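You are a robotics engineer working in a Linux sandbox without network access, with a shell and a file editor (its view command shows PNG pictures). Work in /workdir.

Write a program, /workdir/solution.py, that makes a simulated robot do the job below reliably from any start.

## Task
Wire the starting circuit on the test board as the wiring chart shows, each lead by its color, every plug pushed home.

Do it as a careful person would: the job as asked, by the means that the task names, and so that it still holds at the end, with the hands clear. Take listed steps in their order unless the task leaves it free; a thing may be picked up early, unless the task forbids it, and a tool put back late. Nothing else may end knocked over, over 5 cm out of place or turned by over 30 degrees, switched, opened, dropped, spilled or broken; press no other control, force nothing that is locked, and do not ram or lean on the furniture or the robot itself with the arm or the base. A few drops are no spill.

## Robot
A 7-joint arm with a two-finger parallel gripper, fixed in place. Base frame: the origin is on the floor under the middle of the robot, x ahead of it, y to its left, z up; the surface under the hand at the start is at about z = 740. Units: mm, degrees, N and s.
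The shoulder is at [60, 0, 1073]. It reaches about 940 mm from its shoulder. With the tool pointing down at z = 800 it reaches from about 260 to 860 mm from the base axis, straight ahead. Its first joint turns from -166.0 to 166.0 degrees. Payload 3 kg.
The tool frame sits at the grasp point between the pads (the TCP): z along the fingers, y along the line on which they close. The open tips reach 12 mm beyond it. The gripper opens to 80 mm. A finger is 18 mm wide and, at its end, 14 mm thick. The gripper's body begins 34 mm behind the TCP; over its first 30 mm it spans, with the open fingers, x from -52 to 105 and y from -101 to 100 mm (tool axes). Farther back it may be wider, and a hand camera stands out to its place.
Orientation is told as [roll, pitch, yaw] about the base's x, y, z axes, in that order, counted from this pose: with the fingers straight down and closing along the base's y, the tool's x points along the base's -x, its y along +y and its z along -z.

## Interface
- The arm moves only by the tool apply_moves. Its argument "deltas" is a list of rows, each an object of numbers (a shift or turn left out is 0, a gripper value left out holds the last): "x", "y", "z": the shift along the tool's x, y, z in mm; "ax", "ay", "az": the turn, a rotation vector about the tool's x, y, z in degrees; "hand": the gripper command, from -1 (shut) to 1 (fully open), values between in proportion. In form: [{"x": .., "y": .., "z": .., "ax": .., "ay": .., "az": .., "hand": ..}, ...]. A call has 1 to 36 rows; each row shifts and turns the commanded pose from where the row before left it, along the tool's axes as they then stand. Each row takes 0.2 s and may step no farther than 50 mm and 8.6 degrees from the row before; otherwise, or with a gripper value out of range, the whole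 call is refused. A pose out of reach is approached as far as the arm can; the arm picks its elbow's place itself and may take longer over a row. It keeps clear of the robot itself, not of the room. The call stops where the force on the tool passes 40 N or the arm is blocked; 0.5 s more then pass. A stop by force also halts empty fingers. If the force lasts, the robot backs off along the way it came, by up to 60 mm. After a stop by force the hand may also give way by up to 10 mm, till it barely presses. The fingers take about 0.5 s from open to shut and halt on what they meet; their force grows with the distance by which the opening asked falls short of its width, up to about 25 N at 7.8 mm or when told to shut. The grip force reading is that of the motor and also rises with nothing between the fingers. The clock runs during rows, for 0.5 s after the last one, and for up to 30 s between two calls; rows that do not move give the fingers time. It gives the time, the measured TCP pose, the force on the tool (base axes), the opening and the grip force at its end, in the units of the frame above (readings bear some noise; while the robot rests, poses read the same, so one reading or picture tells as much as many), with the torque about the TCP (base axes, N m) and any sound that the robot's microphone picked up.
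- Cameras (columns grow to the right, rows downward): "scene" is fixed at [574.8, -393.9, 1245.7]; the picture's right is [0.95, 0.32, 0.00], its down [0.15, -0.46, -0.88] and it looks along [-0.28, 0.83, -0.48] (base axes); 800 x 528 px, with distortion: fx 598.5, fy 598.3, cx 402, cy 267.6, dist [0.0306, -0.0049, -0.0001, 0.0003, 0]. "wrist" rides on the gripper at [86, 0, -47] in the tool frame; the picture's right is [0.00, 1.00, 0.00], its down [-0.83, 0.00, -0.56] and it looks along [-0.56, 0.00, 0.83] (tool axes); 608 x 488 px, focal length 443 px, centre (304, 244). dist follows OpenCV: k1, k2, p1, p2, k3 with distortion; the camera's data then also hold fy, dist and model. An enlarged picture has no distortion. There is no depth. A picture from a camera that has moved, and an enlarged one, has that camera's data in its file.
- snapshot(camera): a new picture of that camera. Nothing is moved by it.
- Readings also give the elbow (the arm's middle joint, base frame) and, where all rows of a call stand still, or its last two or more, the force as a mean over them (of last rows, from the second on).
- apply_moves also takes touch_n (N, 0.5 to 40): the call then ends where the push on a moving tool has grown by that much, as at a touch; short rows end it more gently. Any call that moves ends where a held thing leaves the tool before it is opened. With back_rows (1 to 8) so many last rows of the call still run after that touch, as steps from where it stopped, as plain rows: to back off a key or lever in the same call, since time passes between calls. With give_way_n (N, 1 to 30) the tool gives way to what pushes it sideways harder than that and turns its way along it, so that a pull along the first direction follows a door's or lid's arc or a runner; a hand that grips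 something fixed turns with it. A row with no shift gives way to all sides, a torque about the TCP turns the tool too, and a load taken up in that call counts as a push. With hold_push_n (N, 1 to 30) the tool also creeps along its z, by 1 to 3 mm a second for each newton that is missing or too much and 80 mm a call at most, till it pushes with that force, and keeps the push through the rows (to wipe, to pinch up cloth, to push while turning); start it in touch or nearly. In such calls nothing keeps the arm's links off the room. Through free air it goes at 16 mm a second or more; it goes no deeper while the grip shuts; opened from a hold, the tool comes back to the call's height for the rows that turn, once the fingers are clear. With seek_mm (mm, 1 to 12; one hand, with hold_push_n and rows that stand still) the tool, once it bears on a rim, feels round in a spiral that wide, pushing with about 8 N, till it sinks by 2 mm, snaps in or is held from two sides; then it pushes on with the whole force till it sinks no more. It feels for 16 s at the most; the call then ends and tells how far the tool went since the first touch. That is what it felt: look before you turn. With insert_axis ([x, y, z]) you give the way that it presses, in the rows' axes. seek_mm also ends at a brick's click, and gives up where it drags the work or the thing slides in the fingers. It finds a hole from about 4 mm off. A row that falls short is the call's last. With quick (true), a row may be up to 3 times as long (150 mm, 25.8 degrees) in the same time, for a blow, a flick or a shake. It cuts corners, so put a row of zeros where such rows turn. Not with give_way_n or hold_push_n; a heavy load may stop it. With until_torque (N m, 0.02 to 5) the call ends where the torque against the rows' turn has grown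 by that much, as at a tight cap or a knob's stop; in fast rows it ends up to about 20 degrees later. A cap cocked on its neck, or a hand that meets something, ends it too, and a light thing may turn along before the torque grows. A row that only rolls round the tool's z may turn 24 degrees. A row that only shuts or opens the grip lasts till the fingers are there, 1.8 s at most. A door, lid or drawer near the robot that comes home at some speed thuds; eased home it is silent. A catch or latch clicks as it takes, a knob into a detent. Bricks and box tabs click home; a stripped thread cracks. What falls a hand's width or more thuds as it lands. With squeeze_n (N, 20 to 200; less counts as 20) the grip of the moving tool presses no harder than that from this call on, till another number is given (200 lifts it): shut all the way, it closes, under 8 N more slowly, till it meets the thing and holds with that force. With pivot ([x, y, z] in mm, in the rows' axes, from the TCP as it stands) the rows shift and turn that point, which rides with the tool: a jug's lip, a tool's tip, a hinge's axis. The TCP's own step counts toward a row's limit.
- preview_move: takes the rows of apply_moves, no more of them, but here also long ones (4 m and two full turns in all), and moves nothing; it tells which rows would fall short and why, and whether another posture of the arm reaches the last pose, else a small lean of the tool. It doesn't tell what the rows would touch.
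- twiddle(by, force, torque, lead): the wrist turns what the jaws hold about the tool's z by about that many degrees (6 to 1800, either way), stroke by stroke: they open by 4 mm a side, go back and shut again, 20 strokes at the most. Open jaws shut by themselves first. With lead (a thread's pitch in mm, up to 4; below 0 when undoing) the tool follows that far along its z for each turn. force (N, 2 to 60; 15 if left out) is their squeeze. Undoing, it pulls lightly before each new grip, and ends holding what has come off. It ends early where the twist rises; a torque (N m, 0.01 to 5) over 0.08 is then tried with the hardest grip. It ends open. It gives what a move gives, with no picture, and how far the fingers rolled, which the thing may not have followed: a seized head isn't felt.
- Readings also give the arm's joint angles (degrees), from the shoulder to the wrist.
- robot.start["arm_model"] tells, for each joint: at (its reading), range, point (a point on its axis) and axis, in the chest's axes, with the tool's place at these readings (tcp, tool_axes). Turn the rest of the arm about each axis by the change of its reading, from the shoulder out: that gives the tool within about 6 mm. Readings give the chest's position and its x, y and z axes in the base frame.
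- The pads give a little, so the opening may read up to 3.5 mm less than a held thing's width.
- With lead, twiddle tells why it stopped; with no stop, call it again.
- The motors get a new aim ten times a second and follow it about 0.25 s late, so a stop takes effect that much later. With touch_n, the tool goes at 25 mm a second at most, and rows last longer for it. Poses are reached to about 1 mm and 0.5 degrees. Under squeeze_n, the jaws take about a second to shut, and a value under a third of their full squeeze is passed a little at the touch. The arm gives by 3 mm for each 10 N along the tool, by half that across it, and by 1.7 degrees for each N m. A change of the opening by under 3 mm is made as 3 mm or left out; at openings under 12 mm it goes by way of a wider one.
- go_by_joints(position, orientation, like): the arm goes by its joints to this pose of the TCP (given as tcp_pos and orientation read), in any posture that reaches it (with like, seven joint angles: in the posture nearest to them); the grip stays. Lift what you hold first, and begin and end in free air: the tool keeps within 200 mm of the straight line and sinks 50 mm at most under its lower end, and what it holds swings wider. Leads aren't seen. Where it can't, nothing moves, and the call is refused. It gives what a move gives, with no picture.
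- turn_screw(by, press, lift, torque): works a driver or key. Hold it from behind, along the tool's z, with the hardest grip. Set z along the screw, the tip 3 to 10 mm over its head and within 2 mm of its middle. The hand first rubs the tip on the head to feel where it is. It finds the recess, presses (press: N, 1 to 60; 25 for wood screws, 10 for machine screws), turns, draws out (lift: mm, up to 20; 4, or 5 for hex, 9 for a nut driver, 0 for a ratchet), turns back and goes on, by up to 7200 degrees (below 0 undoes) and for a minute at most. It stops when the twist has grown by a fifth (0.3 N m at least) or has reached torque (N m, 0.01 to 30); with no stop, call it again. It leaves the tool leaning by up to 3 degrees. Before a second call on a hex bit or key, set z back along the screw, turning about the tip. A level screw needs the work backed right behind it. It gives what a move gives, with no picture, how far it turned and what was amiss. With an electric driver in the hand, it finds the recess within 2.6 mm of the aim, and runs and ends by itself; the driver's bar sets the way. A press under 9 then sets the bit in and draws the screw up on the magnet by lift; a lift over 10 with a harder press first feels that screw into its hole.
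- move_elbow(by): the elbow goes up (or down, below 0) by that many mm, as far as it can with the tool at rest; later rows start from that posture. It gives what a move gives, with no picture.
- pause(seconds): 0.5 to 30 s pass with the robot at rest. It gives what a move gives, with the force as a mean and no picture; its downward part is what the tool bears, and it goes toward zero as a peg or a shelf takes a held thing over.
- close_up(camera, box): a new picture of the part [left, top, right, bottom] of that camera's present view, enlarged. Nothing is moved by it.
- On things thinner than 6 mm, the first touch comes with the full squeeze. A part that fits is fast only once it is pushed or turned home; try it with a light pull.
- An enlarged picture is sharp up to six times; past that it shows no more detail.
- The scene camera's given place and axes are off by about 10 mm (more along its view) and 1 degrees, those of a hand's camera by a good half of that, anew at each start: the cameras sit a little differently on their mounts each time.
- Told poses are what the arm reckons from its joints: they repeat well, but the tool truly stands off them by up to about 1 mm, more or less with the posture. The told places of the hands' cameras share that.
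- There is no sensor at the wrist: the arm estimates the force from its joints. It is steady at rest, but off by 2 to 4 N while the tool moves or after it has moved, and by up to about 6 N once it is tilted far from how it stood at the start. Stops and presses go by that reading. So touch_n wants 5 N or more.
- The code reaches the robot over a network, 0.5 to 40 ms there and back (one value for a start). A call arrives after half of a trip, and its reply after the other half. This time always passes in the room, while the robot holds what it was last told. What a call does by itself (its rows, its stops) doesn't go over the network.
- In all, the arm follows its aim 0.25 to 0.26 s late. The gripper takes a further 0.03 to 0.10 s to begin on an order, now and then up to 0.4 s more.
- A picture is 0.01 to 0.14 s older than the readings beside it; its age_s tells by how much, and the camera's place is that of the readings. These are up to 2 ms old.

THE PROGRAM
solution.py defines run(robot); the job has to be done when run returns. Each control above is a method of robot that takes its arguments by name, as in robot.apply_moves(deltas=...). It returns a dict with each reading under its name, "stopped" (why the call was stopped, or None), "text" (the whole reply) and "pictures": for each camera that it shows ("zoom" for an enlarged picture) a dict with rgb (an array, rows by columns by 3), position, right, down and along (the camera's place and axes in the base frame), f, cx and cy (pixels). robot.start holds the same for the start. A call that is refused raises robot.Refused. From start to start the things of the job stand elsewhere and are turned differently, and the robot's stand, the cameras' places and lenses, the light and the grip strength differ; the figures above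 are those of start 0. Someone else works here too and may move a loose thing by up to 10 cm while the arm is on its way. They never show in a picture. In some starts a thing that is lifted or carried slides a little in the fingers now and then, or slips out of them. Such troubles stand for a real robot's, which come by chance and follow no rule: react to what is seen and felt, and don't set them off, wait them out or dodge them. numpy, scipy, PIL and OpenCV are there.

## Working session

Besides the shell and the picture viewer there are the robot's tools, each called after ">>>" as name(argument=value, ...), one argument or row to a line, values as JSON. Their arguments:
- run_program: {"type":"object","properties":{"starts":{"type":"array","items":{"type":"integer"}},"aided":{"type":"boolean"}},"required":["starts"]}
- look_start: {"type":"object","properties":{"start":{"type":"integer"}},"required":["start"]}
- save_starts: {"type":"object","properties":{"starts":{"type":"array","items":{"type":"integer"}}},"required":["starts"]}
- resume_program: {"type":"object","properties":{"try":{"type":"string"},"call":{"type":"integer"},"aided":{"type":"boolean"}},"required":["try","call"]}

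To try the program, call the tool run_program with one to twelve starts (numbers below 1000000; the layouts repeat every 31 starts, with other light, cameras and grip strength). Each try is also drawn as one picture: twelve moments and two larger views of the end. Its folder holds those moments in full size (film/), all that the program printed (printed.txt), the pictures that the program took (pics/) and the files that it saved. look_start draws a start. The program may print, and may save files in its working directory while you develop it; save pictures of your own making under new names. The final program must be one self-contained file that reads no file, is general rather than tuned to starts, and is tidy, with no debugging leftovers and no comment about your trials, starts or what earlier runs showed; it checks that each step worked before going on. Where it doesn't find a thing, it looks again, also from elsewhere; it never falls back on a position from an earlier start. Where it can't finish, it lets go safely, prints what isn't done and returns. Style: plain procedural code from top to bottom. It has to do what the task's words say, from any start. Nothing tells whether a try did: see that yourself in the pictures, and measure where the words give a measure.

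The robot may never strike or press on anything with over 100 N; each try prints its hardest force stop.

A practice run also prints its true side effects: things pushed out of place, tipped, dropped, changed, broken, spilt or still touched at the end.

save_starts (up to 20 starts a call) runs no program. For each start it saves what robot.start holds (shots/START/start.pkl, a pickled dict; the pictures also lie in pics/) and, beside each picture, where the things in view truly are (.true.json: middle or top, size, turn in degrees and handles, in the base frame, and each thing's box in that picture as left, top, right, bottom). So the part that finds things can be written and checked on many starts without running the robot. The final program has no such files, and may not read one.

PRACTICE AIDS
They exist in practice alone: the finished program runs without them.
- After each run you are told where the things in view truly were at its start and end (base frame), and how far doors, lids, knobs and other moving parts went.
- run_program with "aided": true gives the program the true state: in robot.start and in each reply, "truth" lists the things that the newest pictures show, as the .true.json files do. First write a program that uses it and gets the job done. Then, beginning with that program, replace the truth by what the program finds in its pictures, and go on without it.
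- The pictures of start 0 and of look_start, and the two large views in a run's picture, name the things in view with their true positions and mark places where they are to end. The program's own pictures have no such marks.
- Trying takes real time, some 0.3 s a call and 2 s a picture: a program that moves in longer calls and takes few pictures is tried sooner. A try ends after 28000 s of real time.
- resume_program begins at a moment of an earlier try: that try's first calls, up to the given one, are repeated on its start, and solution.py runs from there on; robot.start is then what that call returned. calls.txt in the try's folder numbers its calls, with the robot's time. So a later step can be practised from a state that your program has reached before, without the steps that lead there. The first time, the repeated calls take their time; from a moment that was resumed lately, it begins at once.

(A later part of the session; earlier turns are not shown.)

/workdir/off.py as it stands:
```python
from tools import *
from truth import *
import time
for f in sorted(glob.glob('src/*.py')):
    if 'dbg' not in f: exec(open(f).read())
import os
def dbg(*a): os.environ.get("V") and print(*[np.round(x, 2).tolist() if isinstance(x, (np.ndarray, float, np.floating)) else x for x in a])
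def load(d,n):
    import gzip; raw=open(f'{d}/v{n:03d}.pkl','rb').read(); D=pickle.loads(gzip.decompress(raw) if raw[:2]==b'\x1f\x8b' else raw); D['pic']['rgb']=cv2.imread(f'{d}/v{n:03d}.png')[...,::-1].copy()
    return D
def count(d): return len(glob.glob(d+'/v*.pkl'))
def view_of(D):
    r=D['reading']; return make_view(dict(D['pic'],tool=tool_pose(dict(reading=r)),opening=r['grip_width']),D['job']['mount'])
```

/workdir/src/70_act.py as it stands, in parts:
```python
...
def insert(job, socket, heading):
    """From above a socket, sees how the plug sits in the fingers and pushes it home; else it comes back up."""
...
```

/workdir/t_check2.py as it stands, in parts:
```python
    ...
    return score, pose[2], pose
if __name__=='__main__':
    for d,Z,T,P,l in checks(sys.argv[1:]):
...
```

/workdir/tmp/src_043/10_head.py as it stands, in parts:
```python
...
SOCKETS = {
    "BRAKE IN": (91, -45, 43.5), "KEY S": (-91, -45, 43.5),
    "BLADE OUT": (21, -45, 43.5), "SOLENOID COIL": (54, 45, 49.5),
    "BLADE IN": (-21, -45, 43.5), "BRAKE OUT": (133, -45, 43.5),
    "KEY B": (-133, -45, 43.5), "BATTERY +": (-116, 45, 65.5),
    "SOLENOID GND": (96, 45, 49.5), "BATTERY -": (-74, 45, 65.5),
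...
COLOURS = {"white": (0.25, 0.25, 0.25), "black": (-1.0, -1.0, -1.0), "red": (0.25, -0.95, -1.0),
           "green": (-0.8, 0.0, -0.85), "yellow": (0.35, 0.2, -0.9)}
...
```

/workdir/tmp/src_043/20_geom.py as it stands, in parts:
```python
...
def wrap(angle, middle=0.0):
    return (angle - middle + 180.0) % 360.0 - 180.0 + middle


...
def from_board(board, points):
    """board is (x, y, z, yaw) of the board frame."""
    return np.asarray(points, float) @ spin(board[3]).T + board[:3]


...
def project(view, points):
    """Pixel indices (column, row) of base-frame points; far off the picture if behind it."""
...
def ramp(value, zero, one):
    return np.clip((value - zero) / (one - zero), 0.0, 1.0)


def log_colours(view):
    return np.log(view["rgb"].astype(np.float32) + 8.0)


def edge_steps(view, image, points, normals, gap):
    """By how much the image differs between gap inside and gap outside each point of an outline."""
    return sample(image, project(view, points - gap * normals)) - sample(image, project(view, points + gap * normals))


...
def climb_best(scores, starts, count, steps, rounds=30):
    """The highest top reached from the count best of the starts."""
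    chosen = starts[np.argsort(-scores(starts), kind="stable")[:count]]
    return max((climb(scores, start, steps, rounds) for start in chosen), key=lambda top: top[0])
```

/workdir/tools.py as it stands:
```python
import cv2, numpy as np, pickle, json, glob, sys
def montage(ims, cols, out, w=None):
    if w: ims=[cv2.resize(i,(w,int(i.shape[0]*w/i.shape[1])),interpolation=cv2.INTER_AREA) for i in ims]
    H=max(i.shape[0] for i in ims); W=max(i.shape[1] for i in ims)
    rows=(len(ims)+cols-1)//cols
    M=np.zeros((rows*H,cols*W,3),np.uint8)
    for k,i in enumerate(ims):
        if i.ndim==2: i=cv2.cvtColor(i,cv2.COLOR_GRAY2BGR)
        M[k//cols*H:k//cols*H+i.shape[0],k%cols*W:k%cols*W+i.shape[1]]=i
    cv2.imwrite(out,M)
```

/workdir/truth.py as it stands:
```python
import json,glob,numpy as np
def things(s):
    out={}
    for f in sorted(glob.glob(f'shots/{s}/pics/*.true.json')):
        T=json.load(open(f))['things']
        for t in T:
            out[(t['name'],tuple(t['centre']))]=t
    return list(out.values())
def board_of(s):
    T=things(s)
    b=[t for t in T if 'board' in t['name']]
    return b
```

```bash
cd /workdir && grep -l "pressed" runs/*/log.txt | while read f; do echo $f; grep -E "^(pressed|check)" $f | cut -c1-330; done | tail -80; python mkres.py runs/044_start72 135 'views = socket_views(job)
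dbg({name: fit_standing(job, name, v) for name, v in views.items() if v})'
```

```text
pressed BLADE IN 0.9 12.4
pressed KEY B 1.5 11.3
check -0.2 {'KEY S': '0.79 0.9', 'BRAKE IN': '0.73 0.2', 'SOLENOID COIL': '0.84 0.3', 'BLADE OUT': '0.84 0.4', 'BLADE IN': '0.83 0.2', 'BRAKE OUT': '0.84 -0.1', 'KEY B': '0.83 -0.3', 'BATTERY +': '0.84 -0.2', 'SOLENOID GND': '0.80 0.5', 'BATTERY -': '0.77 -0.3'}
pressed KEY S 1.0 11.3
check -0.2 {'KEY S': '0.77 -0.4', 'BRAKE IN': '0.73 0.2', 'SOLENOID COIL': '0.83 0.3', 'BLADE OUT': '0.83 0.9', 'BLADE IN': '0.84 0.2', 'BRAKE OUT': '0.83 0.2', 'KEY B': '0.83 -0.1', 'BATTERY +': '0.86 -0.1', 'SOLENOID GND': '0.79 0.7', 'BATTERY -': '0.78 -0.2'}
runs/027_start18/log.txt
check 0.32 {'BRAKE IN': '0.73 1.4', 'SOLENOID COIL': '0.78 -0.1', 'BLADE OUT': '0.78 1.0', 'BLADE IN': '0.79 -0.2', 'BRAKE OUT': '0.80 0.7', 'BATTERY +': '0.81 1.0', 'KEY B': '0.81 -0.0', 'SOLENOID GND': '0.77 0.1', 'BATTERY -': '0.76 -0.1', 'KEY S': '0.71 0.4'}
pressed BRAKE IN 1.4 11.3
pressed BLADE OUT 0.7 13.9
pressed BATTERY + 0.9 11.3
check 0.2 {'BRAKE IN': '0.71 0.1', 'SOLENOID COIL': '0.76 0.0', 'BLADE OUT': '0.78 0.1', 'BLADE IN': '0.83 0.0', 'BRAKE OUT': '0.82 0.8', 'BATTERY +': '0.82 0.0', 'KEY B': '0.84 -0.2', 'SOLENOID GND': '0.79 0.0', 'BATTERY -': '0.79 -0.2', 'KEY S': '0.75 0.0'}
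pressed BRAKE OUT 1.3 11.3
check 0.3 {'BRAKE IN': '0.75 0.0', 'SOLENOID COIL': '0.78 -0.1', 'BLADE OUT': '0.78 0.0', 'BLADE IN': '0.85 0.1', 'BRAKE OUT': '0.83 -0.3', 'BATTERY +': '0.81 0.0', 'KEY B': '0.84 -0.1', 'SOLENOID GND': '0.79 0.0', 'BATTERY -': '0.79 0.1', 'KEY S': '0.76 0.2'}
runs/027_start19/log.txt
check 0.6 {'BRAKE IN': '0.75 0.7', 'KEY S': '0.78 0.9', 'SOLENOID COIL': '0.77 0.1', 'BLADE OUT': '0.82 0.1', 'BRAKE OUT': '0.85 0.7', 'BLADE IN': '0.87 1.2', 'KEY B': '0.80 -0.4', 'BATTERY +': '0.83 0.2', 'SOLENOID GND': '0.76 0.7', 'BATTERY -': '0.78 -0.1'}
pressed KEY S 0.8 11.4
pressed BRAKE OUT 1.1 11.4
pressed BLADE IN 1.4 11.4
pressed SOLENOID GND 0.2 12.6
check 0.59 {'BRAKE IN': '0.77 0.6', 'KEY S': '0.76 0.1', 'SOLENOID COIL': '0.82 0.1', 'BLADE OUT': '0.80 0.4', 'BRAKE OUT': '0.85 -0.1', 'BLADE IN': '0.86 0.1', 'KEY B': '0.44 -0.4', 'BATTERY +': '0.46 -0.9', 'SOLENOID GND': '0.74 -0.4', 'BATTERY -': '0.79 -0.1'}
pressed KEY B None 0.0
pressed BATTERY + None 0.0
check 0.5 {'BRAKE IN': '0.77 0.8', 'KEY S': '0.76 0.4', 'SOLENOID COIL': '0.83 0.2', 'BLADE OUT': '0.80 0.0', 'BRAKE OUT': '0.85 0.0', 'BLADE IN': '0.85 0.1', 'SOLENOID GND': '0.74 -0.2', 'BATTERY -': '0.80 0.0'}
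pressed BRAKE IN 0.5 14.6
check 0.39 {'BRAKE IN': '0.74 0.1', 'KEY S': '0.78 0.1', 'SOLENOID COIL': '0.82 0.1', 'BLADE OUT': '0.78 0.1', 'BRAKE OUT': '0.84 -0.1', 'BLADE IN': '0.87 -0.3', 'SOLENOID GND': '0.73 0.1', 'BATTERY -': '0.79 -0.1'}
check 0.3 {'BRAKE IN': '0.75 0.5', 'KEY S': '0.77 0.2', 'SOLENOID COIL': '0.83 0.4', 'BLADE OUT': '0.78 0.0', 'BRAKE OUT': '0.85 0.0', 'BLADE IN': '0.87 -0.1', 'SOLENOID GND': '0.71 -0.3', 'BATTERY -': '0.79 0.2'}
runs/027_start20/log.txt
check 0.44 {'BRAKE IN': '0.71 0.3', 'KEY S': '0.68 0.6', 'SOLENOID COIL': '0.81 1.1', 'BLADE OUT': '0.81 1.0', 'BRAKE OUT': '0.82 0.9', 'BLADE IN': '0.86 1.1', 'KEY B': '0.80 -0.1', 'BATTERY +': '0.80 -0.0', 'SOLENOID GND': '0.76 -0.4', 'BATTERY -': '0.79 -0.5'}
pressed SOLENOID COIL 0.6 12.0
pressed BLADE OUT 0.7 11.1
pressed BRAKE OUT 0.9 11.3
pressed BLADE IN 1.2 11.1
check 0.6 {'BRAKE IN': '0.76 0.4', 'KEY S': '0.69 0.4', 'SOLENOID COIL': '0.80 0.1', 'BLADE OUT': '0.80 0.1', 'BRAKE OUT': '0.85 0.1', 'BLADE IN': '0.81 -0.7', 'KEY B': '0.85 0.1', 'BATTERY +': '0.85 -0.1', 'SOLENOID GND': '0.77 0.4', 'BATTERY -': '0.79 -0.1'}
runs/027_start21/log.txt
check 0.6 {'BRAKE IN': '0.76 0.1', 'KEY S': '0.72 1.2', 'SOLENOID COIL': '0.84 1.2', 'BLADE OUT': '0.80 0.7', 'BRAKE OUT': '0.82 0.2', 'BLADE IN': '0.83 0.1', 'KEY B': '0.80 0.6', 'BATTERY +': '0.84 -0.1', 'SOLENOID GND': '0.77 0.0', 'BATTERY -': '0.81 0.6'}
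pressed KEY S 1.0 11.0
pressed SOLENOID COIL 1.1 11.2
pressed BLADE OUT 1.0 11.2
check 0.33 {'BRAKE IN': '0.78 0.2', 'KEY S': '0.75 0.5', 'SOLENOID COIL': '0.82 -0.0', 'BLADE OUT': '0.80 0.4', 'BRAKE OUT': '0.83 0.3', 'BLADE IN': '0.85 -0.1', 'KEY B': '0.85 0.5', 'BATTERY +': '0.85 -0.0', 'SOLENOID GND': '0.79 -0.2', 'BATTERY -': '0.83 0.7'}
runs/031_start26/log.txt
check 0.22 {'BRAKE IN': '0.78 2.1', 'KEY S': '0.75 2.5', 'SOLENOID COIL': '0.81 0.1', 'BLADE OUT': '0.81 -0.0', 'BRAKE OUT': '0.83 2.3', 'BLADE IN': '0.88 -0.0', 'KEY B': '0.80 0.2', 'BATTERY +': '0.81 0.3', 'BATTERY -': '0.77 -0.0', 'SOLENOID GND': '0.80 -0.4'}
pressed BRAKE IN 2.0 11.9
pressed KEY S 2.4 11.6
pressed BRAKE OUT 1.4 15.9
check 0.12 {'BRAKE IN': '0.73 -0.1', 'KEY S': '0.75 0.4', 'SOLENOID COIL': '0.78 0.1', 'BLADE OUT': '0.83 0.4', 'BRAKE OUT': '0.82 1.7', 'BLADE IN': '0.86 -0.0', 'KEY B': '0.82 -0.4', 'BATTERY +': '0.82 0.4', 'BATTERY -': '0.73 0.3', 'SOLENOID GND': '0.82 -0.5'}
pressed BRAKE OUT 0.3 15.9
check 0.32 {'BRAKE IN': '0.73 -0.1', 'KEY S': '0.75 0.2', 'SOLENOID COIL': '0.78 -0.1', 'BLADE OUT': '0.85 0.4', 'BRAKE OUT': '0.81 1.6', 'BLADE IN': '0.87 -0.0', 'KEY B': '0.84 0.2', 'BATTERY +': '0.83 0.2', 'BATTERY -': '0.76 0.1', 'SOLENOID GND': '0.82 -0.3'}
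pressed BRAKE OUT 0.7 15.9
check 0.5 {'BRAKE IN': '0.74 -0.3', 'KEY S': '0.76 0.0', 'SOLENOID COIL': '0.79 -0.3', 'BLADE OUT': '0.85 0.2', 'BRAKE OUT': '0.82 1.4', 'BLADE IN': '0.87 0.0', 'KEY B': '0.84 0.0', 'BATTERY +': '0.83 0.2', 'BATTERY -': '0.75 0.0', 'SOLENOID GND': '0.82 -0.7'}
runs/031_start28/log.txt
check 0.6 {'BRAKE IN': '0.48 -1.4', 'KEY S': '0.43 -1.4', 'SOLENOID COIL': '0.49 -1.6', 'BLADE OUT': '0.85 0.1'}
pressed BRAKE IN None 0.0
pressed KEY S None 0.0
pressed SOLENOID COIL None 0.0
check 0.6 {'BLADE OUT': '0.89 0.1'}
check 0.03 {'SOLENOID COIL': '0.80 0.2', 'BLADE OUT': '0.79 0.5', 'BRAKE OUT': '0.84 -0.2', 'BLADE IN': '0.84 0.2', 'BATTERY +': '0.83 -0.0', 'KEY B': '0.86 0.2', 'SOLENOID GND': '0.79 -0.8', 'BATTERY -': '0.76 -0.2', 'BRAKE IN': '0.78 0.3', 'KEY S': '0.75 0.3'}
runs/041_start32/log.txt
check 0.2 {'KEY S': '0.81 0.4', 'BRAKE IN': '0.84 -0.0', 'BLADE OUT': '0.87 0.0', 'SOLENOID COIL': '0.86 -0.0', 'BRAKE OUT': '0.84 -0.3', 'BLADE IN': '0.90 0.4', 'KEY B': '0.81 -0.2', 'BATTERY +': '0.86 0.2', 'SOLENOID GND': '0.76 2.3', 'BATTERY -': '0.82 0.2'}
pressed SOLENOID GND 2.0 13.0
check 0.25 {'KEY S': '0.77 0.3', 'BRAKE IN': '0.82 -0.0', 'BLADE OUT': '0.86 -0.0', 'SOLENOID COIL': '0.82 0.1', 'BRAKE OUT': '0.85 -0.1', 'BLADE IN': '0.90 0.4', 'KEY B': '0.80 -0.3', 'BATTERY +': '0.88 0.1', 'SOLENOID GND': '0.77 2.2', 'BATTERY -': '0.82 0.3'}
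pressed SOLENOID GND 0.2 11.2
check 0.32 {'KEY S': '0.79 0.2', 'BRAKE IN': '0.82 -0.0', 'BLADE OUT': '0.86 -0.1', 'SOLENOID COIL': '0.84 0.3', 'BRAKE OUT': '0.85 -0.2', 'BLADE IN': '0.89 0.3', 'KEY B': '0.78 -0.5', 'BATTERY +': '0.87 0.0', 'SOLENOID GND': '0.78 0.3', 'BATTERY -': '0.81 0.1'}
runs/042_start62/log.txt
check 0.18 {'BRAKE IN': '0.81 0.6', 'KEY S': '0.70 -0.0', 'BLADE OUT': '0.87 -0.0', 'SOLENOID COIL': '0.82 0.4', 'BRAKE OUT': '0.84 2.8', 'BLADE IN': '0.87 0.1', 'KEY B': '0.82 -0.3', 'BATTERY +': '0.82 0.0', 'SOLENOID GND': '0.81 0.9', 'BATTERY -': '0.81 -0.0'}
pressed BRAKE OUT 2.4 11.4
check 0.04 {'BRAKE IN': '0.81 0.5', 'KEY S': '0.66 -0.3', 'BLADE OUT': '0.82 0.5', 'SOLENOID COIL': '0.78 0.9', 'BRAKE OUT': '0.82 0.3', 'BLADE IN': '0.83 0.5', 'KEY B': '0.79 -0.4', 'BATTERY +': '0.80 -0.2', 'SOLENOID GND': '0.77 0.6', 'BATTERY -': '0.77 -0.0'}
runs/042_start63/log.txt
check 0.41 {'KEY S': '0.78 2.8', 'BRAKE IN': '0.81 -0.1', 'SOLENOID COIL': '0.84 0.1', 'BLADE OUT': '0.85 -0.0', 'BRAKE OUT': '0.86 0.3', 'BLADE IN': '0.91 -0.0', 'KEY B': '0.79 0.3', 'BATTERY +': '0.84 0.1', 'SOLENOID GND': '0.83 -0.4', 'BATTERY -': '0.81 0.1'}
pressed KEY S 2.7 11.2
check 0.46 {'KEY S': '0.79 0.2', 'BRAKE IN': '0.76 -0.0', 'SOLENOID COIL': '0.85 0.1', 'BLADE OUT': '0.82 -0.3', 'BRAKE OUT': '0.86 0.3', 'BLADE IN': '0.91 0.1', 'KEY B': '0.84 -0.1', 'BATTERY +': '0.84 0.1', 'SOLENOID GND': '0.83 -0.4', 'BATTERY -': '0.80 0.2'}
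runs/042_start66/log.txt
check 0.24 {'BRAKE IN': '0.71 0.6', 'KEY S': '0.75 0.4', 'SOLENOID COIL': '0.81 -0.2', 'BLADE OUT': '0.74 1.7', 'BRAKE OUT': '0.81 0.0', 'BLADE IN': '0.84 0.4', 'KEY B': '0.78 -0.0', 'BATTERY +': '0.85 -0.1', 'SOLENOID GND': '0.76 0.0', 'BATTERY -': '0.79 -0.1'}
pressed BLADE OUT 1.0 11.3
check 0.01 {'BRAKE IN': '0.72 0.2', 'KEY S': '0.74 0.3', 'SOLENOID COIL': '0.77 -0.2', 'BLADE OUT': '0.76 0.5', 'BRAKE OUT': '0.81 -0.1', 'BLADE IN': '0.81 0.6', 'KEY B': '0.80 0.2', 'BATTERY +': '0.84 -0.0', 'SOLENOID GND': '0.76 -0.1', 'BATTERY -': '0.79 0.1'}
runs/042_start70/log.txt
check 0.27 {'BRAKE IN': '0.77 0.2', 'KEY S': '0.78 -0.1', 'SOLENOID COIL': '0.81 -0.2', 'BLADE OUT': '0.82 0.2', 'BRAKE OUT': '0.82 6.8', 'BLADE IN': '0.82 -0.0', 'KEY B': '0.82 0.0', 'BATTERY +': '0.85 -0.0', 'SOLENOID GND': '0.83 0.0', 'BATTERY -': '0.85 0.0'}
pressed BRAKE OUT 1.8 13.2
check 0.3 {'BRAKE IN': '0.76 0.4', 'KEY S': '0.78 -0.2', 'SOLENOID COIL': '0.81 0.1', 'BLADE OUT': '0.82 -0.0', 'BRAKE OUT': '0.83 5.5', 'BLADE IN': '0.81 -0.2', 'KEY B': '0.82 0.1', 'BATTERY +': '0.84 -0.0', 'SOLENOID GND': '0.83 0.1', 'BATTERY -': '0.84 0.0'}
pressed BRAKE OUT 6.8 11.4
check 0.06 {'BRAKE IN': '0.76 -0.0', 'KEY S': '0.77 0.2', 'SOLENOID COIL': '0.81 0.2', 'BLADE OUT': '0.82 0.1', 'BRAKE OUT': '0.84 -0.2', 'BLADE IN': '0.80 -0.5', 'KEY B': '0.82 0.2', 'BATTERY +': '0.85 -0.0', 'SOLENOID GND': '0.83 0.2', 'BATTERY -': '0.84 0.2'}
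```

>>> resume_program(
  try="043_start72",
  call=700,
)

```text
start 72: the program ran to its end; ended at 1111 s after 86 calls; force stops 0; side effects: none; picture: runs/054_start72/film.png
truly, at the start (base frame, mm): red jumper lead middle [158.0, 714.0, 743.0]; red bullet plug middle [53.0, 642.0, 746.0], turned -46.0 degrees; red bullet plug middle [83.0, 610.0, 746.0], turned -46.0 degrees; white jumper lead middle [576.0, 251.0, 743.0]; white bullet plug middle [477.0, 170.0, 746.0], turned -41.0 degrees; white bullet plug middle [510.0, 141.0, 746.0], turned -41.0 degrees; yellow jumper lead middle [110.0, 591.0, 743.0]; yellow bullet plug middle [1.0, 524.0, 746.0], turned -48.0 degrees; yellow bullet plug middle [30.0, 491.0, 746.0], turned -48.0 degrees; green jumper lead middle [7.0, 655.0, 743.0]; green bullet plug middle [-112.0, 626.0, 746.0], turned -77.0 degrees; green bullet plug middle [-102.0, 583.0, 746.0], turned -77.0 degrees; black jumper lead middle [427.0, 226.0, 743.0]; black bullet plug middle [300.0, 230.0, 746.0], turned -86.0 degrees; black bullet plug middle [306.0, 188.0, 746.0], turned -82.0 degrees; wiring chart middle [501.0, 571.0, 873.0], turned -47.0 degrees
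truly, at the end (base frame, mm): red jumper lead middle [198.0, 456.0, 898.0]; red bullet plug middle [247.0, 539.0, 813.0], turned -85.0 degrees; red bullet plug middle [172.0, 487.0, 791.0], turned 154.0 degrees; white jumper lead middle [239.0, 369.0, 801.0]; white bullet plug middle [330.0, 329.0, 791.0], turned 179.0 degrees; white bullet plug middle [202.0, 457.0, 791.0], turned -91.0 degrees; yellow jumper lead middle [258.0, 361.0, 825.0]; yellow bullet plug middle [360.0, 299.0, 791.0], turned 69.0 degrees; yellow bullet plug middle [251.0, 408.0, 791.0], turned -141.0 degrees; green jumper lead middle [273.0, 371.0, 797.0]; green bullet plug middle [281.0, 378.0, 793.0], turned -35.0 degrees; green bullet plug middle [367.0, 418.0, 797.0], turned 84.0 degrees; black jumper lead middle [296.0, 439.0, 825.0]; black bullet plug middle [277.0, 509.0, 813.0], turned 0.0 degrees; black bullet plug middle [397.0, 389.0, 797.0], turned 84.0 degrees; wiring chart middle [501.0, 571.0, 873.0], turned -47.0 degrees
```

```bash
cd /workdir && cat > tmp/zz.py <<'E'
from off import *
def zooms(d, name):
    """groups of check views of one socket"""
    out=[]; cur=[]; last=-99
    for l in open(d+'/log.txt'):
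        if l.startswith('   zoom '+name+' '):
            cur.append(int(l.split()[-1]))
        if l.startswith('check') and cur: out.append(cur); cur=[]
    if cur: out.append(cur)
    return out
E
cat > tmp/z1.py <<'E'
import sys; sys.path.insert(0,'.'); sys.path.insert(0,'tmp')
from zz import *
ims=[]
for d,name,k in [('runs/054_start72','BLADE OUT',0),('runs/031_start26','BRAKE OUT',-1),('runs/041_start32','SOLENOID GND',1),('runs/042_start70','BRAKE OUT',1)]:
    z=zooms(d,name); print(d,z)
    try:
        row=[cv2.imread(f'{d}/v{n:03d}.png') for n in z[k]]
    except Exception as e: print(e); continue
    row=[r for r in row if r is not None]
    ims+= (row+[np.zeros_like(row[0])]*5)[:5] if row else []
montage(ims,5,'tmp/m1.png',w=380)
E
python tmp/z1.py
```

```text
runs/054_start72 [[5, 16, 27, 38, 49]]
runs/031_start26 [[82, 93, 104, 115, 126], [137, 148, 159, 170, 181], [192, 203, 214, 225, 236], [247, 258, 269, 280, 291]]
runs/041_start32 [[10, 21, 32, 43, 54], [65, 76, 87, 98, 109], [120, 131, 142, 153, 164]]
runs/042_start70 [[76, 87, 98, 109, 120], [131, 142, 153, 164, 175], [186, 197, 208, 219, 230]]
```

View /workdir/tmp/m1.png

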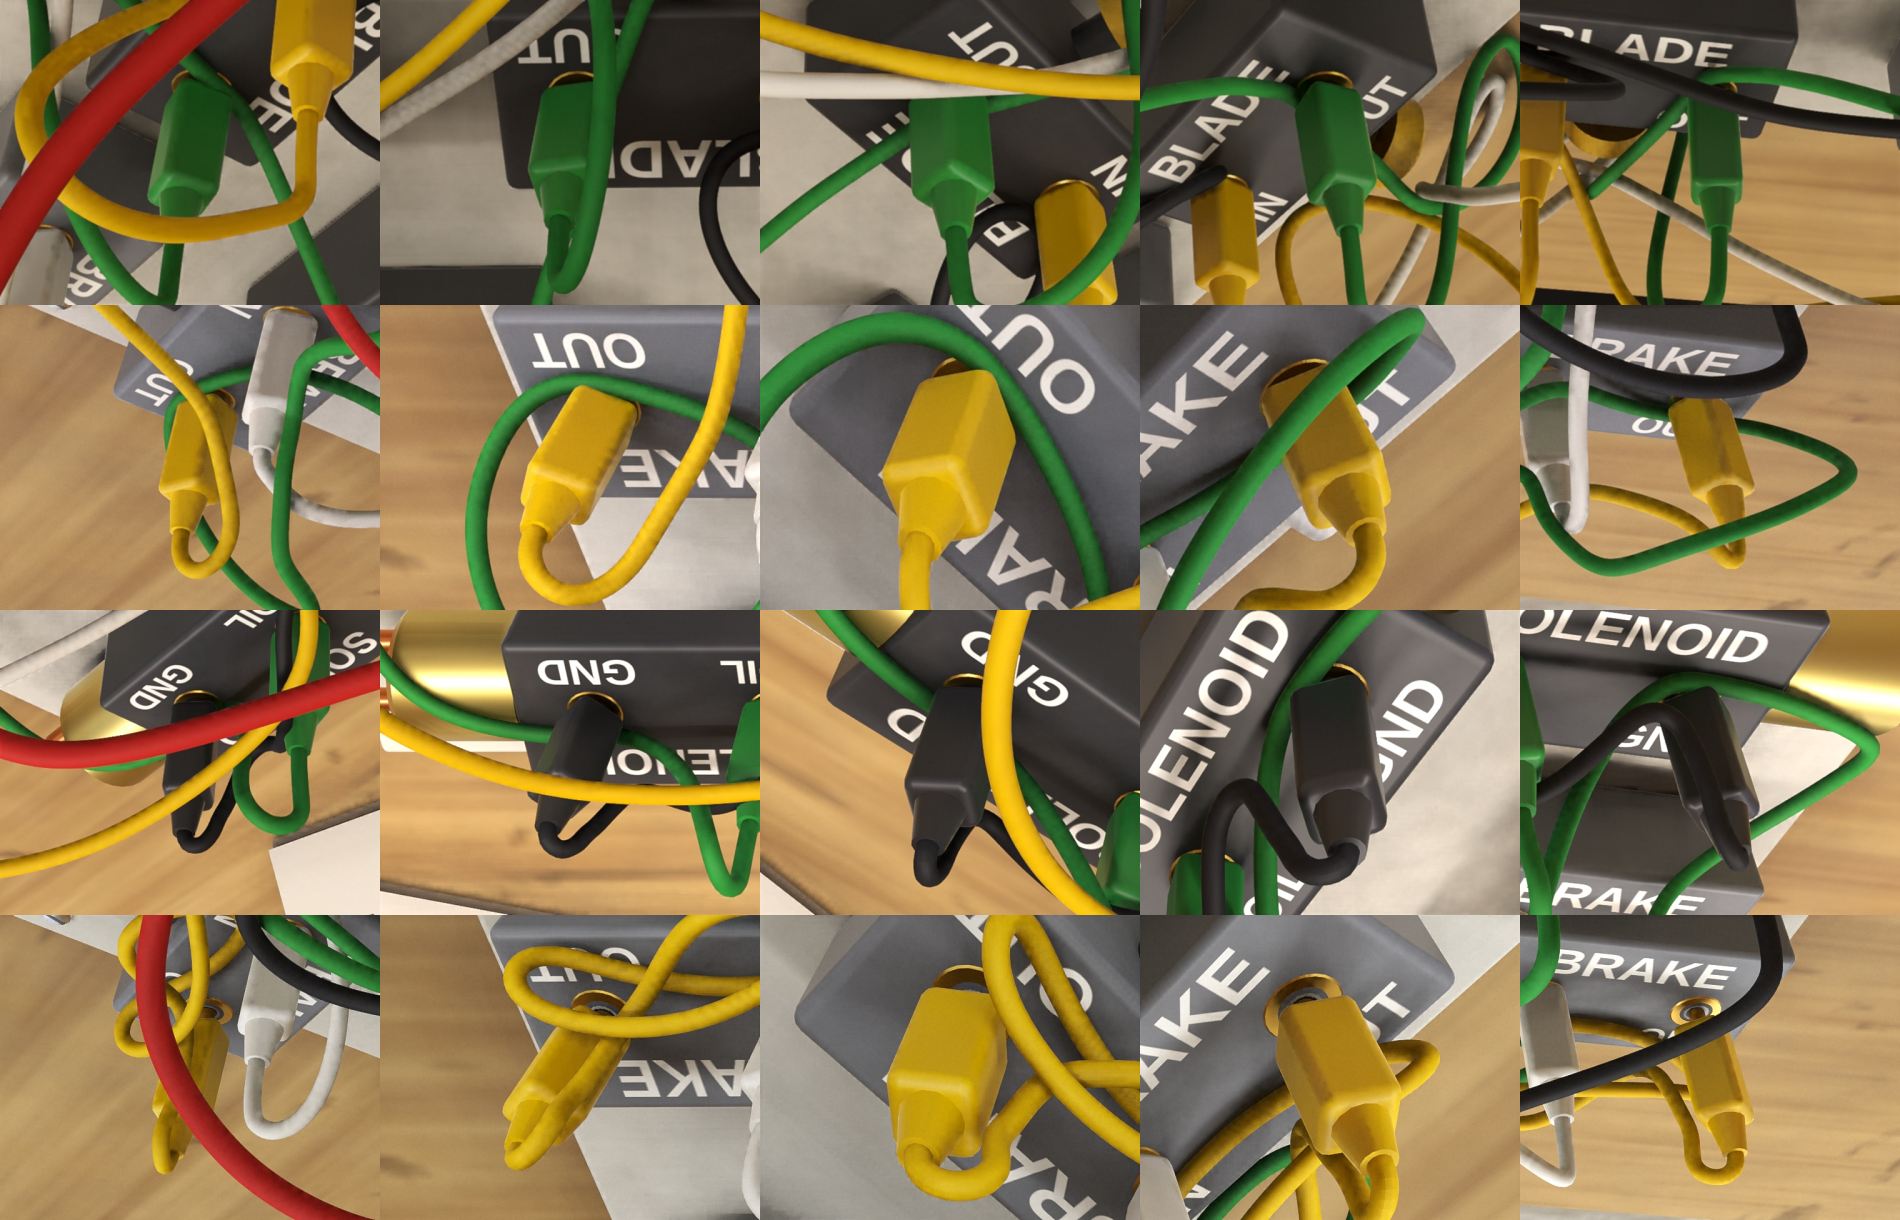

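```bash
cd /workdir && cat > tmp/z2.py <<'E'
import sys; sys.path.insert(0,'.'); sys.path.insert(0,'tmp')
from zz import *
def cable_points(job, socket, cables):
    s = np.linspace(-20, 20, 21)
    side, gap, bend, height, slope, sag = cables.T[..., None]
    turn = np.radians(side)
    out = gap - bend * s ** 2
    pts = np.stack([out * np.cos(turn) - s * np.sin(turn), out * np.sin(turn) + s * np.cos(turn), height + slope * s + sag * s ** 2], -1)
    return from_board(job["board"], SOCKETS[socket]) + pts
def fit(job, socket, views):
    images = [cv2.GaussianBlur(log_colours(view), (0, 0), 1.2) for view in views]
    def scores(cables):
        line, total = cable_points(job, socket, cables), 0.0
        for view, image in zip(views, images):
            normals = np.cross(np.gradient(line, axis=1), line - view["eye"])
            normals /= np.linalg.norm(normals, axis=2, keepdims=True)
            one, other = (edge_steps(view, image, line + 2.0 * sign * normals, sign * normals, 0.9) for sign in (-1, 1))
            ridge = np.maximum((one * other).sum(2), 0) ** 0.5
            total += np.sqrt(np.minimum(ridge / 0.6, 1.0)).mean(1) / len(views)
        return total
    starts = np.array([(side, gap, bend, 1.5, slope, sag) for side in range(0, 360, 8) for gap in (4.5, 6.5) for bend in (0, 0.012, 0.024) for slope in (-0.3, -0.15, 0, 0.15, 0.3) for sag in (0, 0.015)])
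    return climb_best(scores, starts, 5, [4, 1, 0.006, 1, 0.07, 0.007], 8)
if __name__=='__main__':
  ims=[]
  for d,name,k in [('runs/054_start72','BLADE OUT',0),('runs/031_start26','BRAKE OUT',-1),('runs/031_start26','BRAKE OUT',0),('runs/041_start32','SOLENOID GND',1),('runs/042_start70','BRAKE OUT',1)]:
    Ds=[load(d,n) for n in zooms(d,name)[k]]; views=[view_of(D) for D in Ds]; job=Ds[0]['job']
    t=time.time(); sc,c=fit(job,name,views); print(d,name,round(sc,2),np.round(c,3),wrap(c[0]-job['board'][3]),time.time()-t)
    for v in views:
        im=v['rgb'][...,::-1].copy()
        for p in project(v,cable_points(job,name,c[None])[0]): cv2.circle(im,tuple(int(x) for x in p),4,(255,0,255),-1)
        ims.append(im)
  montage(ims,5,'tmp/m1.png',w=300)
E
python tmp/z2.py
```

```text
runs/054_start72 BLADE OUT 0.59 [ 1.29e+02  5.00e+00 -2.00e-03  3.75e-01  4.58e-01  1.60e-02] 174.21309282563578 0.6495387554168701
runs/031_start26 BRAKE OUT 0.68 [2.29e+02 2.50e+00 8.00e-03 7.50e-01 1.23e-01 1.20e-02] -86.00415610209058 0.7049779891967773
runs/031_start26 BRAKE OUT 0.72 [ 2.160e+02  6.125e+00  8.000e-03  1.375e+00 -2.700e-02  7.000e-03] -99.00415610209058 0.6610844135284424
runs/041_start32 SOLENOID GND 0.64 [ 3.225e+02  4.125e+00  1.300e-02 -1.250e-01  3.080e-01  1.600e-02] 97.51896783058407 0.6501355171203613
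runs/042_start70 BRAKE OUT 0.65 [ 2.52e+02  9.25e+00  1.90e-02  2.50e-01 -4.23e-01  4.00e-03] -63.01158853361011 0.5859503746032715
```

View /workdir/tmp/m1.png

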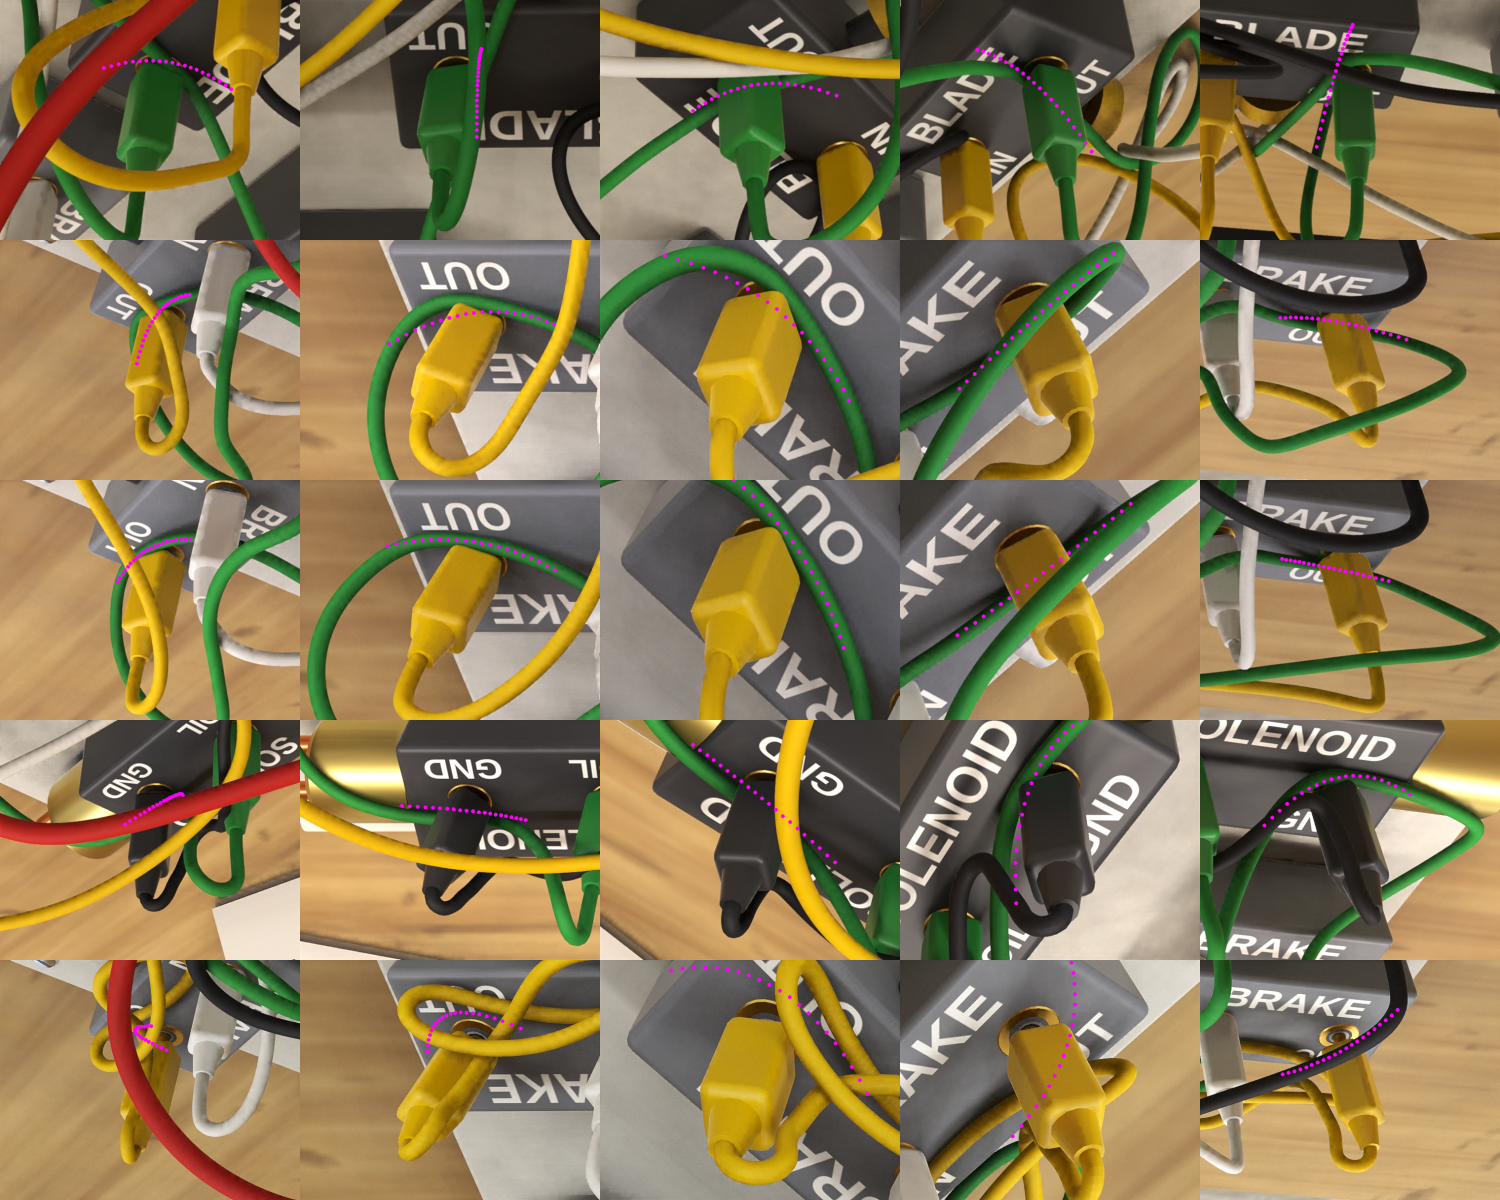

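```bash
cd /workdir && ls runs/025_start6 runs/025_start15 | head -20; grep -c zoom runs/025_start6/log.txt runs/025_start15/log.txt; tail -30 runs/025_start6/log.txt | cut -c1-150; cat > tmp/z3.py <<'E'
import sys; sys.path.insert(0,'.'); sys.path.insert(0,'tmp')
from z2 import *
HUES=np.array(list(COLOURS.values())); HUES=HUES-0.9*HUES.mean(1,keepdims=True); HUES/=np.linalg.norm(HUES,axis=1,keepdims=True)
def scorer(job, socket, views):
    images = [cv2.GaussianBlur(log_colours(view), (0, 0), 1.2) for view in views]
    def scores(cables):
        line, total = cable_points(job, socket, cables), 0.0
        for view, image in zip(views, images):
            normals = np.cross(np.gradient(line, axis=1), line - view["eye"])
            normals /= np.linalg.norm(normals, axis=2, keepdims=True)
            steps = [edge_steps(view, image, line + 1.7 * sign * normals, sign * normals, 1.7) @ HUES.T for sign in (-1, 1)]
            total += ramp(np.minimum(*steps), 0.1, 0.6).mean(1) / len(views)
        return total
    return scores
starts = np.array([(side, gap, bend, 1.5, slope, sag) for side in range(0, 360, 10) for gap in (4.5, 6.5) for bend in (0, 0.012, 0.024) for slope in (-0.3, -0.15, 0, 0.15, 0.3) for sag in (0, 0.015)])
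ims=[]
np.set_printoptions(linewidth=250,suppress=True)
for d,name,k in [('runs/054_start72','BLADE OUT',0),('runs/031_start26','BRAKE OUT',-1),('runs/031_start26','BRAKE OUT',0),('runs/041_start32','SOLENOID GND',1),('runs/042_start70','BRAKE OUT',1)]:
    Ds=[load(d,n) for n in zooms(d,name)[k]]; views=[view_of(D) for D in Ds]; job=Ds[0]['job']
    f=scorer(job,name,views); S=f(starts).reshape(36,-1,5).max(1)
    sc,c=climb_best(lambda x:f(x).max(1),starts,3,[4, 1, 0.006, 1, 0.07, 0.007], 8)
    print(d,name,round(sc,2),np.round(c,3),wrap(c[0]-job['board'][3]))
    for i,col in enumerate(COLOURS): print('  ',col.ljust(7),' '.join('%2d'%(100*x) for x in S[:,i]))
    for v in views:
        im=v['rgb'][...,::-1].copy()
        for p in project(v,cable_points(job,name,c[None])[0]): cv2.circle(im,tuple(int(x) for x in p),4,(255,0,255),-1)
        ims.append(im)
montage(ims,5,'tmp/m1.png',w=260)
E
python tmp/z3.py
```

```text
runs/025_start15:
calls.txt
film
film.png
log.txt
pics
printed.txt
s001.jpg
s002.jpg
s003.jpg
s004.jpg
s005.jpg
s006.jpg
s007.jpg
s008.jpg
s009.jpg
s010.jpg
s011.jpg
s012.jpg
s013.jpg
runs/025_start6/log.txt:132
runs/025_start15/log.txt:196
   zoom BATTERY + 30 350
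   pic 351
   zoom SOLENOID GND 30 351
   mv t=3711.9 n=1 [121.6, 69.2, 245.6] sw 128 tilt -15 F [1.7, -0.9, -0.7] w 79.7 [47, 0, -61, 131, 12, 61, -140]  
   mv t=3712.8 n=0 [121.7, 69.3, 245.1] sw 128 tilt -15 F [1.5, -0.6, -0.8] w 79.7 [47, 0, -61, 131, 12, 61, -140]  
   mv t=3715.6 n=11 [-24.7, 137.3, 245.1] sw 184 tilt -15 F [0.9, -0.4, 0.8] w 79.7 [49, 17, -45, 113, 11, 70, -192]  
   mv t=3716.3 n=1 [-23.5, 137.1, 230.2] sw 184 tilt -15 F [1.4, -0.8, -0.3] w 79.7 [49, 18, -45, 114, 12, 68, -192]  
   pic 352
   pic 353
   zoom BRAKE IN 100 353
   pic 354
   zoom KEY S 100 354
   pic 355
   zoom SOLENOID COIL 100 355
   pic 356
   zoom BLADE OUT 100 356
   pic 357
   zoom BRAKE OUT 100 357
   pic 358
   zoom BLADE IN 100 358
   pic 359
   zoom KEY B 100 359
   pic 360
   zoom BATTERY + 100 360
   pic 361
   zoom SOLENOID GND 100 361
check 0.5 {'BRAKE IN': '0.82 0.3', 'KEY S': '0.79 0.0', 'SOLENOID COIL': '0.84 0.0', 'BLADE OUT': '0.87 0.5', 'BRAKE OUT': '0.87 0.0', 'BLADE IN': '0.
   mv t=3719.9 n=1 [-23.7, 136.8, 230.3] sw 184 tilt -15 F [1.1, -1.0, -0.2] w 79.7 [49, 18, -45, 114, 12, 68, -192]  
   mv t=3721.5 n=5 [-23.8, 138.3, 339.5] sw 184 tilt -1 F [2.1, 0.0, 1.6] w 79.7 [52, -1, -45, 118, -1, 63, -182]  
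   scene 39 end
runs/054_start72 BLADE OUT 0.4 [100.      5.     -0.018  -2.5     0.175   0.04 ] 145.21309282563578
   white   14 12 13 15 15 18 11 13 14 15 16 24 21 24 21 23 17 15 15 15 13 10 13 14 14 18 19 18 18 22 16 16 17 18 21 18
   black   20 20 19 19 20 21 23 22 26 29 23 23 21 17 15 16 16 15 16 14 15 15 17 15 15 14 20 27 25 21 18 19 18 17 17 19
   red      7  6  7  6  6  7  8  7  7  6  6  5  7  4  6  6  7  6  6 11 12 11 12 13 15 19 21 21 17 15 14 13 12 11 10  8
   green    7  8  7  7 10 13 11 14 15 16 15 28 24 20 17  8  7  5  5  8  8  9 10 10 12 13 14 13 10 11 11 10 10 11  9  7
   yellow   7  7  8  6  6  7  7  6  5  5  5  6  7  4  4  5  7  5  6 11 12 12 13 14 16 21 22 22 18 15 13 12 12 11 11  8
runs/031_start26 BRAKE OUT 0.51 [230.      5.5     0.017   0.125   0.274   0.016] -85.00415610209058
   white   13 15 14 13 11 12 12  8  8  9 11 15 15 18 16 13 11 12 14 12 12 11 12 12 14 15 17 17 20 15 15 16 16 13 14 14
   black   18 17 16 21 21 17 21 27 22 24 23 22 24 22 22 18 18 20 26 27 26 30 37 37 36 28 26 14 11 10 10 13 11 15 13 16
   red      5  6  6  6  6  8  8  8  9 10  9  7  8  7  7  4  4  4  5  7  4  5  4  5  4  9  8  8  7  6  7  8  5  6  5  6
   green    2  4  4  5  5  5  8  8  6  6  5  7  7  7  7  4  3  3  7 10 18 26 30 33 24 16 17  7  6  4  4  3  2  2  2  3
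   yellow   5  7  6  6  7  8  8  8 10 10 10  8  8  7  8  6  5  5  6  8  8  8  8  7  7  9  9  9  9  8  7  8  6  6  6  7
runs/031_start26 BRAKE OUT 0.55 [222.      5.25    0.005  -1.75    0.105   0.018] -93.00415610209058
   white   15 16 21 16 10 13 12 11 10 11 12 13 17 16 15 12 14 11 12 10 10 14 12 13 18 17 19 19 17 17 17 13 12 13 16 15
   black   18 19 18 18 16 17 20 24 24 24 20 22 23 21 20 19 18 22 26 27 33 42 37 38 25 25 16 16 15 17 16 16 14 16 16 14
   red      3  3  3  5  2  4  3  2  4  4  3  4  3  3  3  2  2  3  4  5  4  3  4  5  4  4  4  5  6  9  9  8  9  7  6  5
   green    3  5  6  5  5  5  9  9  8  8  6  6  5  3  4  4  3  5  7 13 22 36 34 32 28 11  7  7  6  7  6  6  6  6  4  4
   yellow   4  3  3  4  3  4  3  3  4  3  2  3  4  4  5  3  3  4  6  7  7 10  8  8  7  5  5  6  7  9  9  9  8  7  6  5
runs/041_start32 SOLENOID GND 0.48 [316.5     6.375   0.01    1.      0.256   0.014] 91.51896783058407
   white   17 16 17 16 19 20 24 20 18 20 15 12  8  7  8  9 13 14 18 20 20 17 17 16 22 19 15 17 19 16 15 16 19 19 15 17
   black   21 21 18 17 21 22 21 20 18 19 20 17 19 19 18 17 20 16 15 13 13 15 14 11 16 13 12 19 18 30 28 27 31 31 27 24
   red      7  7  7  7  8  9  9 11 17 12 11 11 10 11 11 13 12 13  9  9  6  6  8  8  8  8  8  8  8 10  8  9  7  7  8  8
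   green   18 15 12 10  8  8 10 12 20 14 12 10 10  9  7  9  8  8  5  5  5  4  6  5  8  8 10 11 15 22 25 37 42 26 24 18
   yellow   9 10  9  9 10 11 12 14 20 16 12 11 12 12 13 16 15 15 13 13 11  8  9 10  9  9  7  5  4  6  7 11  8  8  9  8
runs/042_start70 BRAKE OUT 0.48 [242.      6.5     0.      1.5    -0.58   -0.002] -73.01158853361011
   white   13 13 13 13 12 13 12 13 18 16 14 16 20 18 18 20 18 20 19 17 19 19 19 20 21 17 14 10 13 11 12 12 15 19 22 20
   black   13 17 17 18 17 17 17 14 18 18 16 15 14 15 18 19 16 16 14 13 15 19 22 26 32 30 33 33 29 27 32 33 23 18 17 14
   red     12  8 10  8 10 10 12 14 17  8 11  8  9  9 10 11 11 10  9 10 10 13 18 16 16 20 14 13 11  9 11  9  9  7 10  9
   green    8  7  9  7  8 10  9 10 10  6  9  7  6  7  9  9  8 10  7  7  7  9 15 14 14 17 13 12 13 11 10  8  7  5  9  7
   yellow  15 11 12 10 14 15 15 17 20 11 14 11 12 12 14 14 14 13 13 12 13 15 21 21 19 27 18 17 15 14 13 12 12 10 14 14
```

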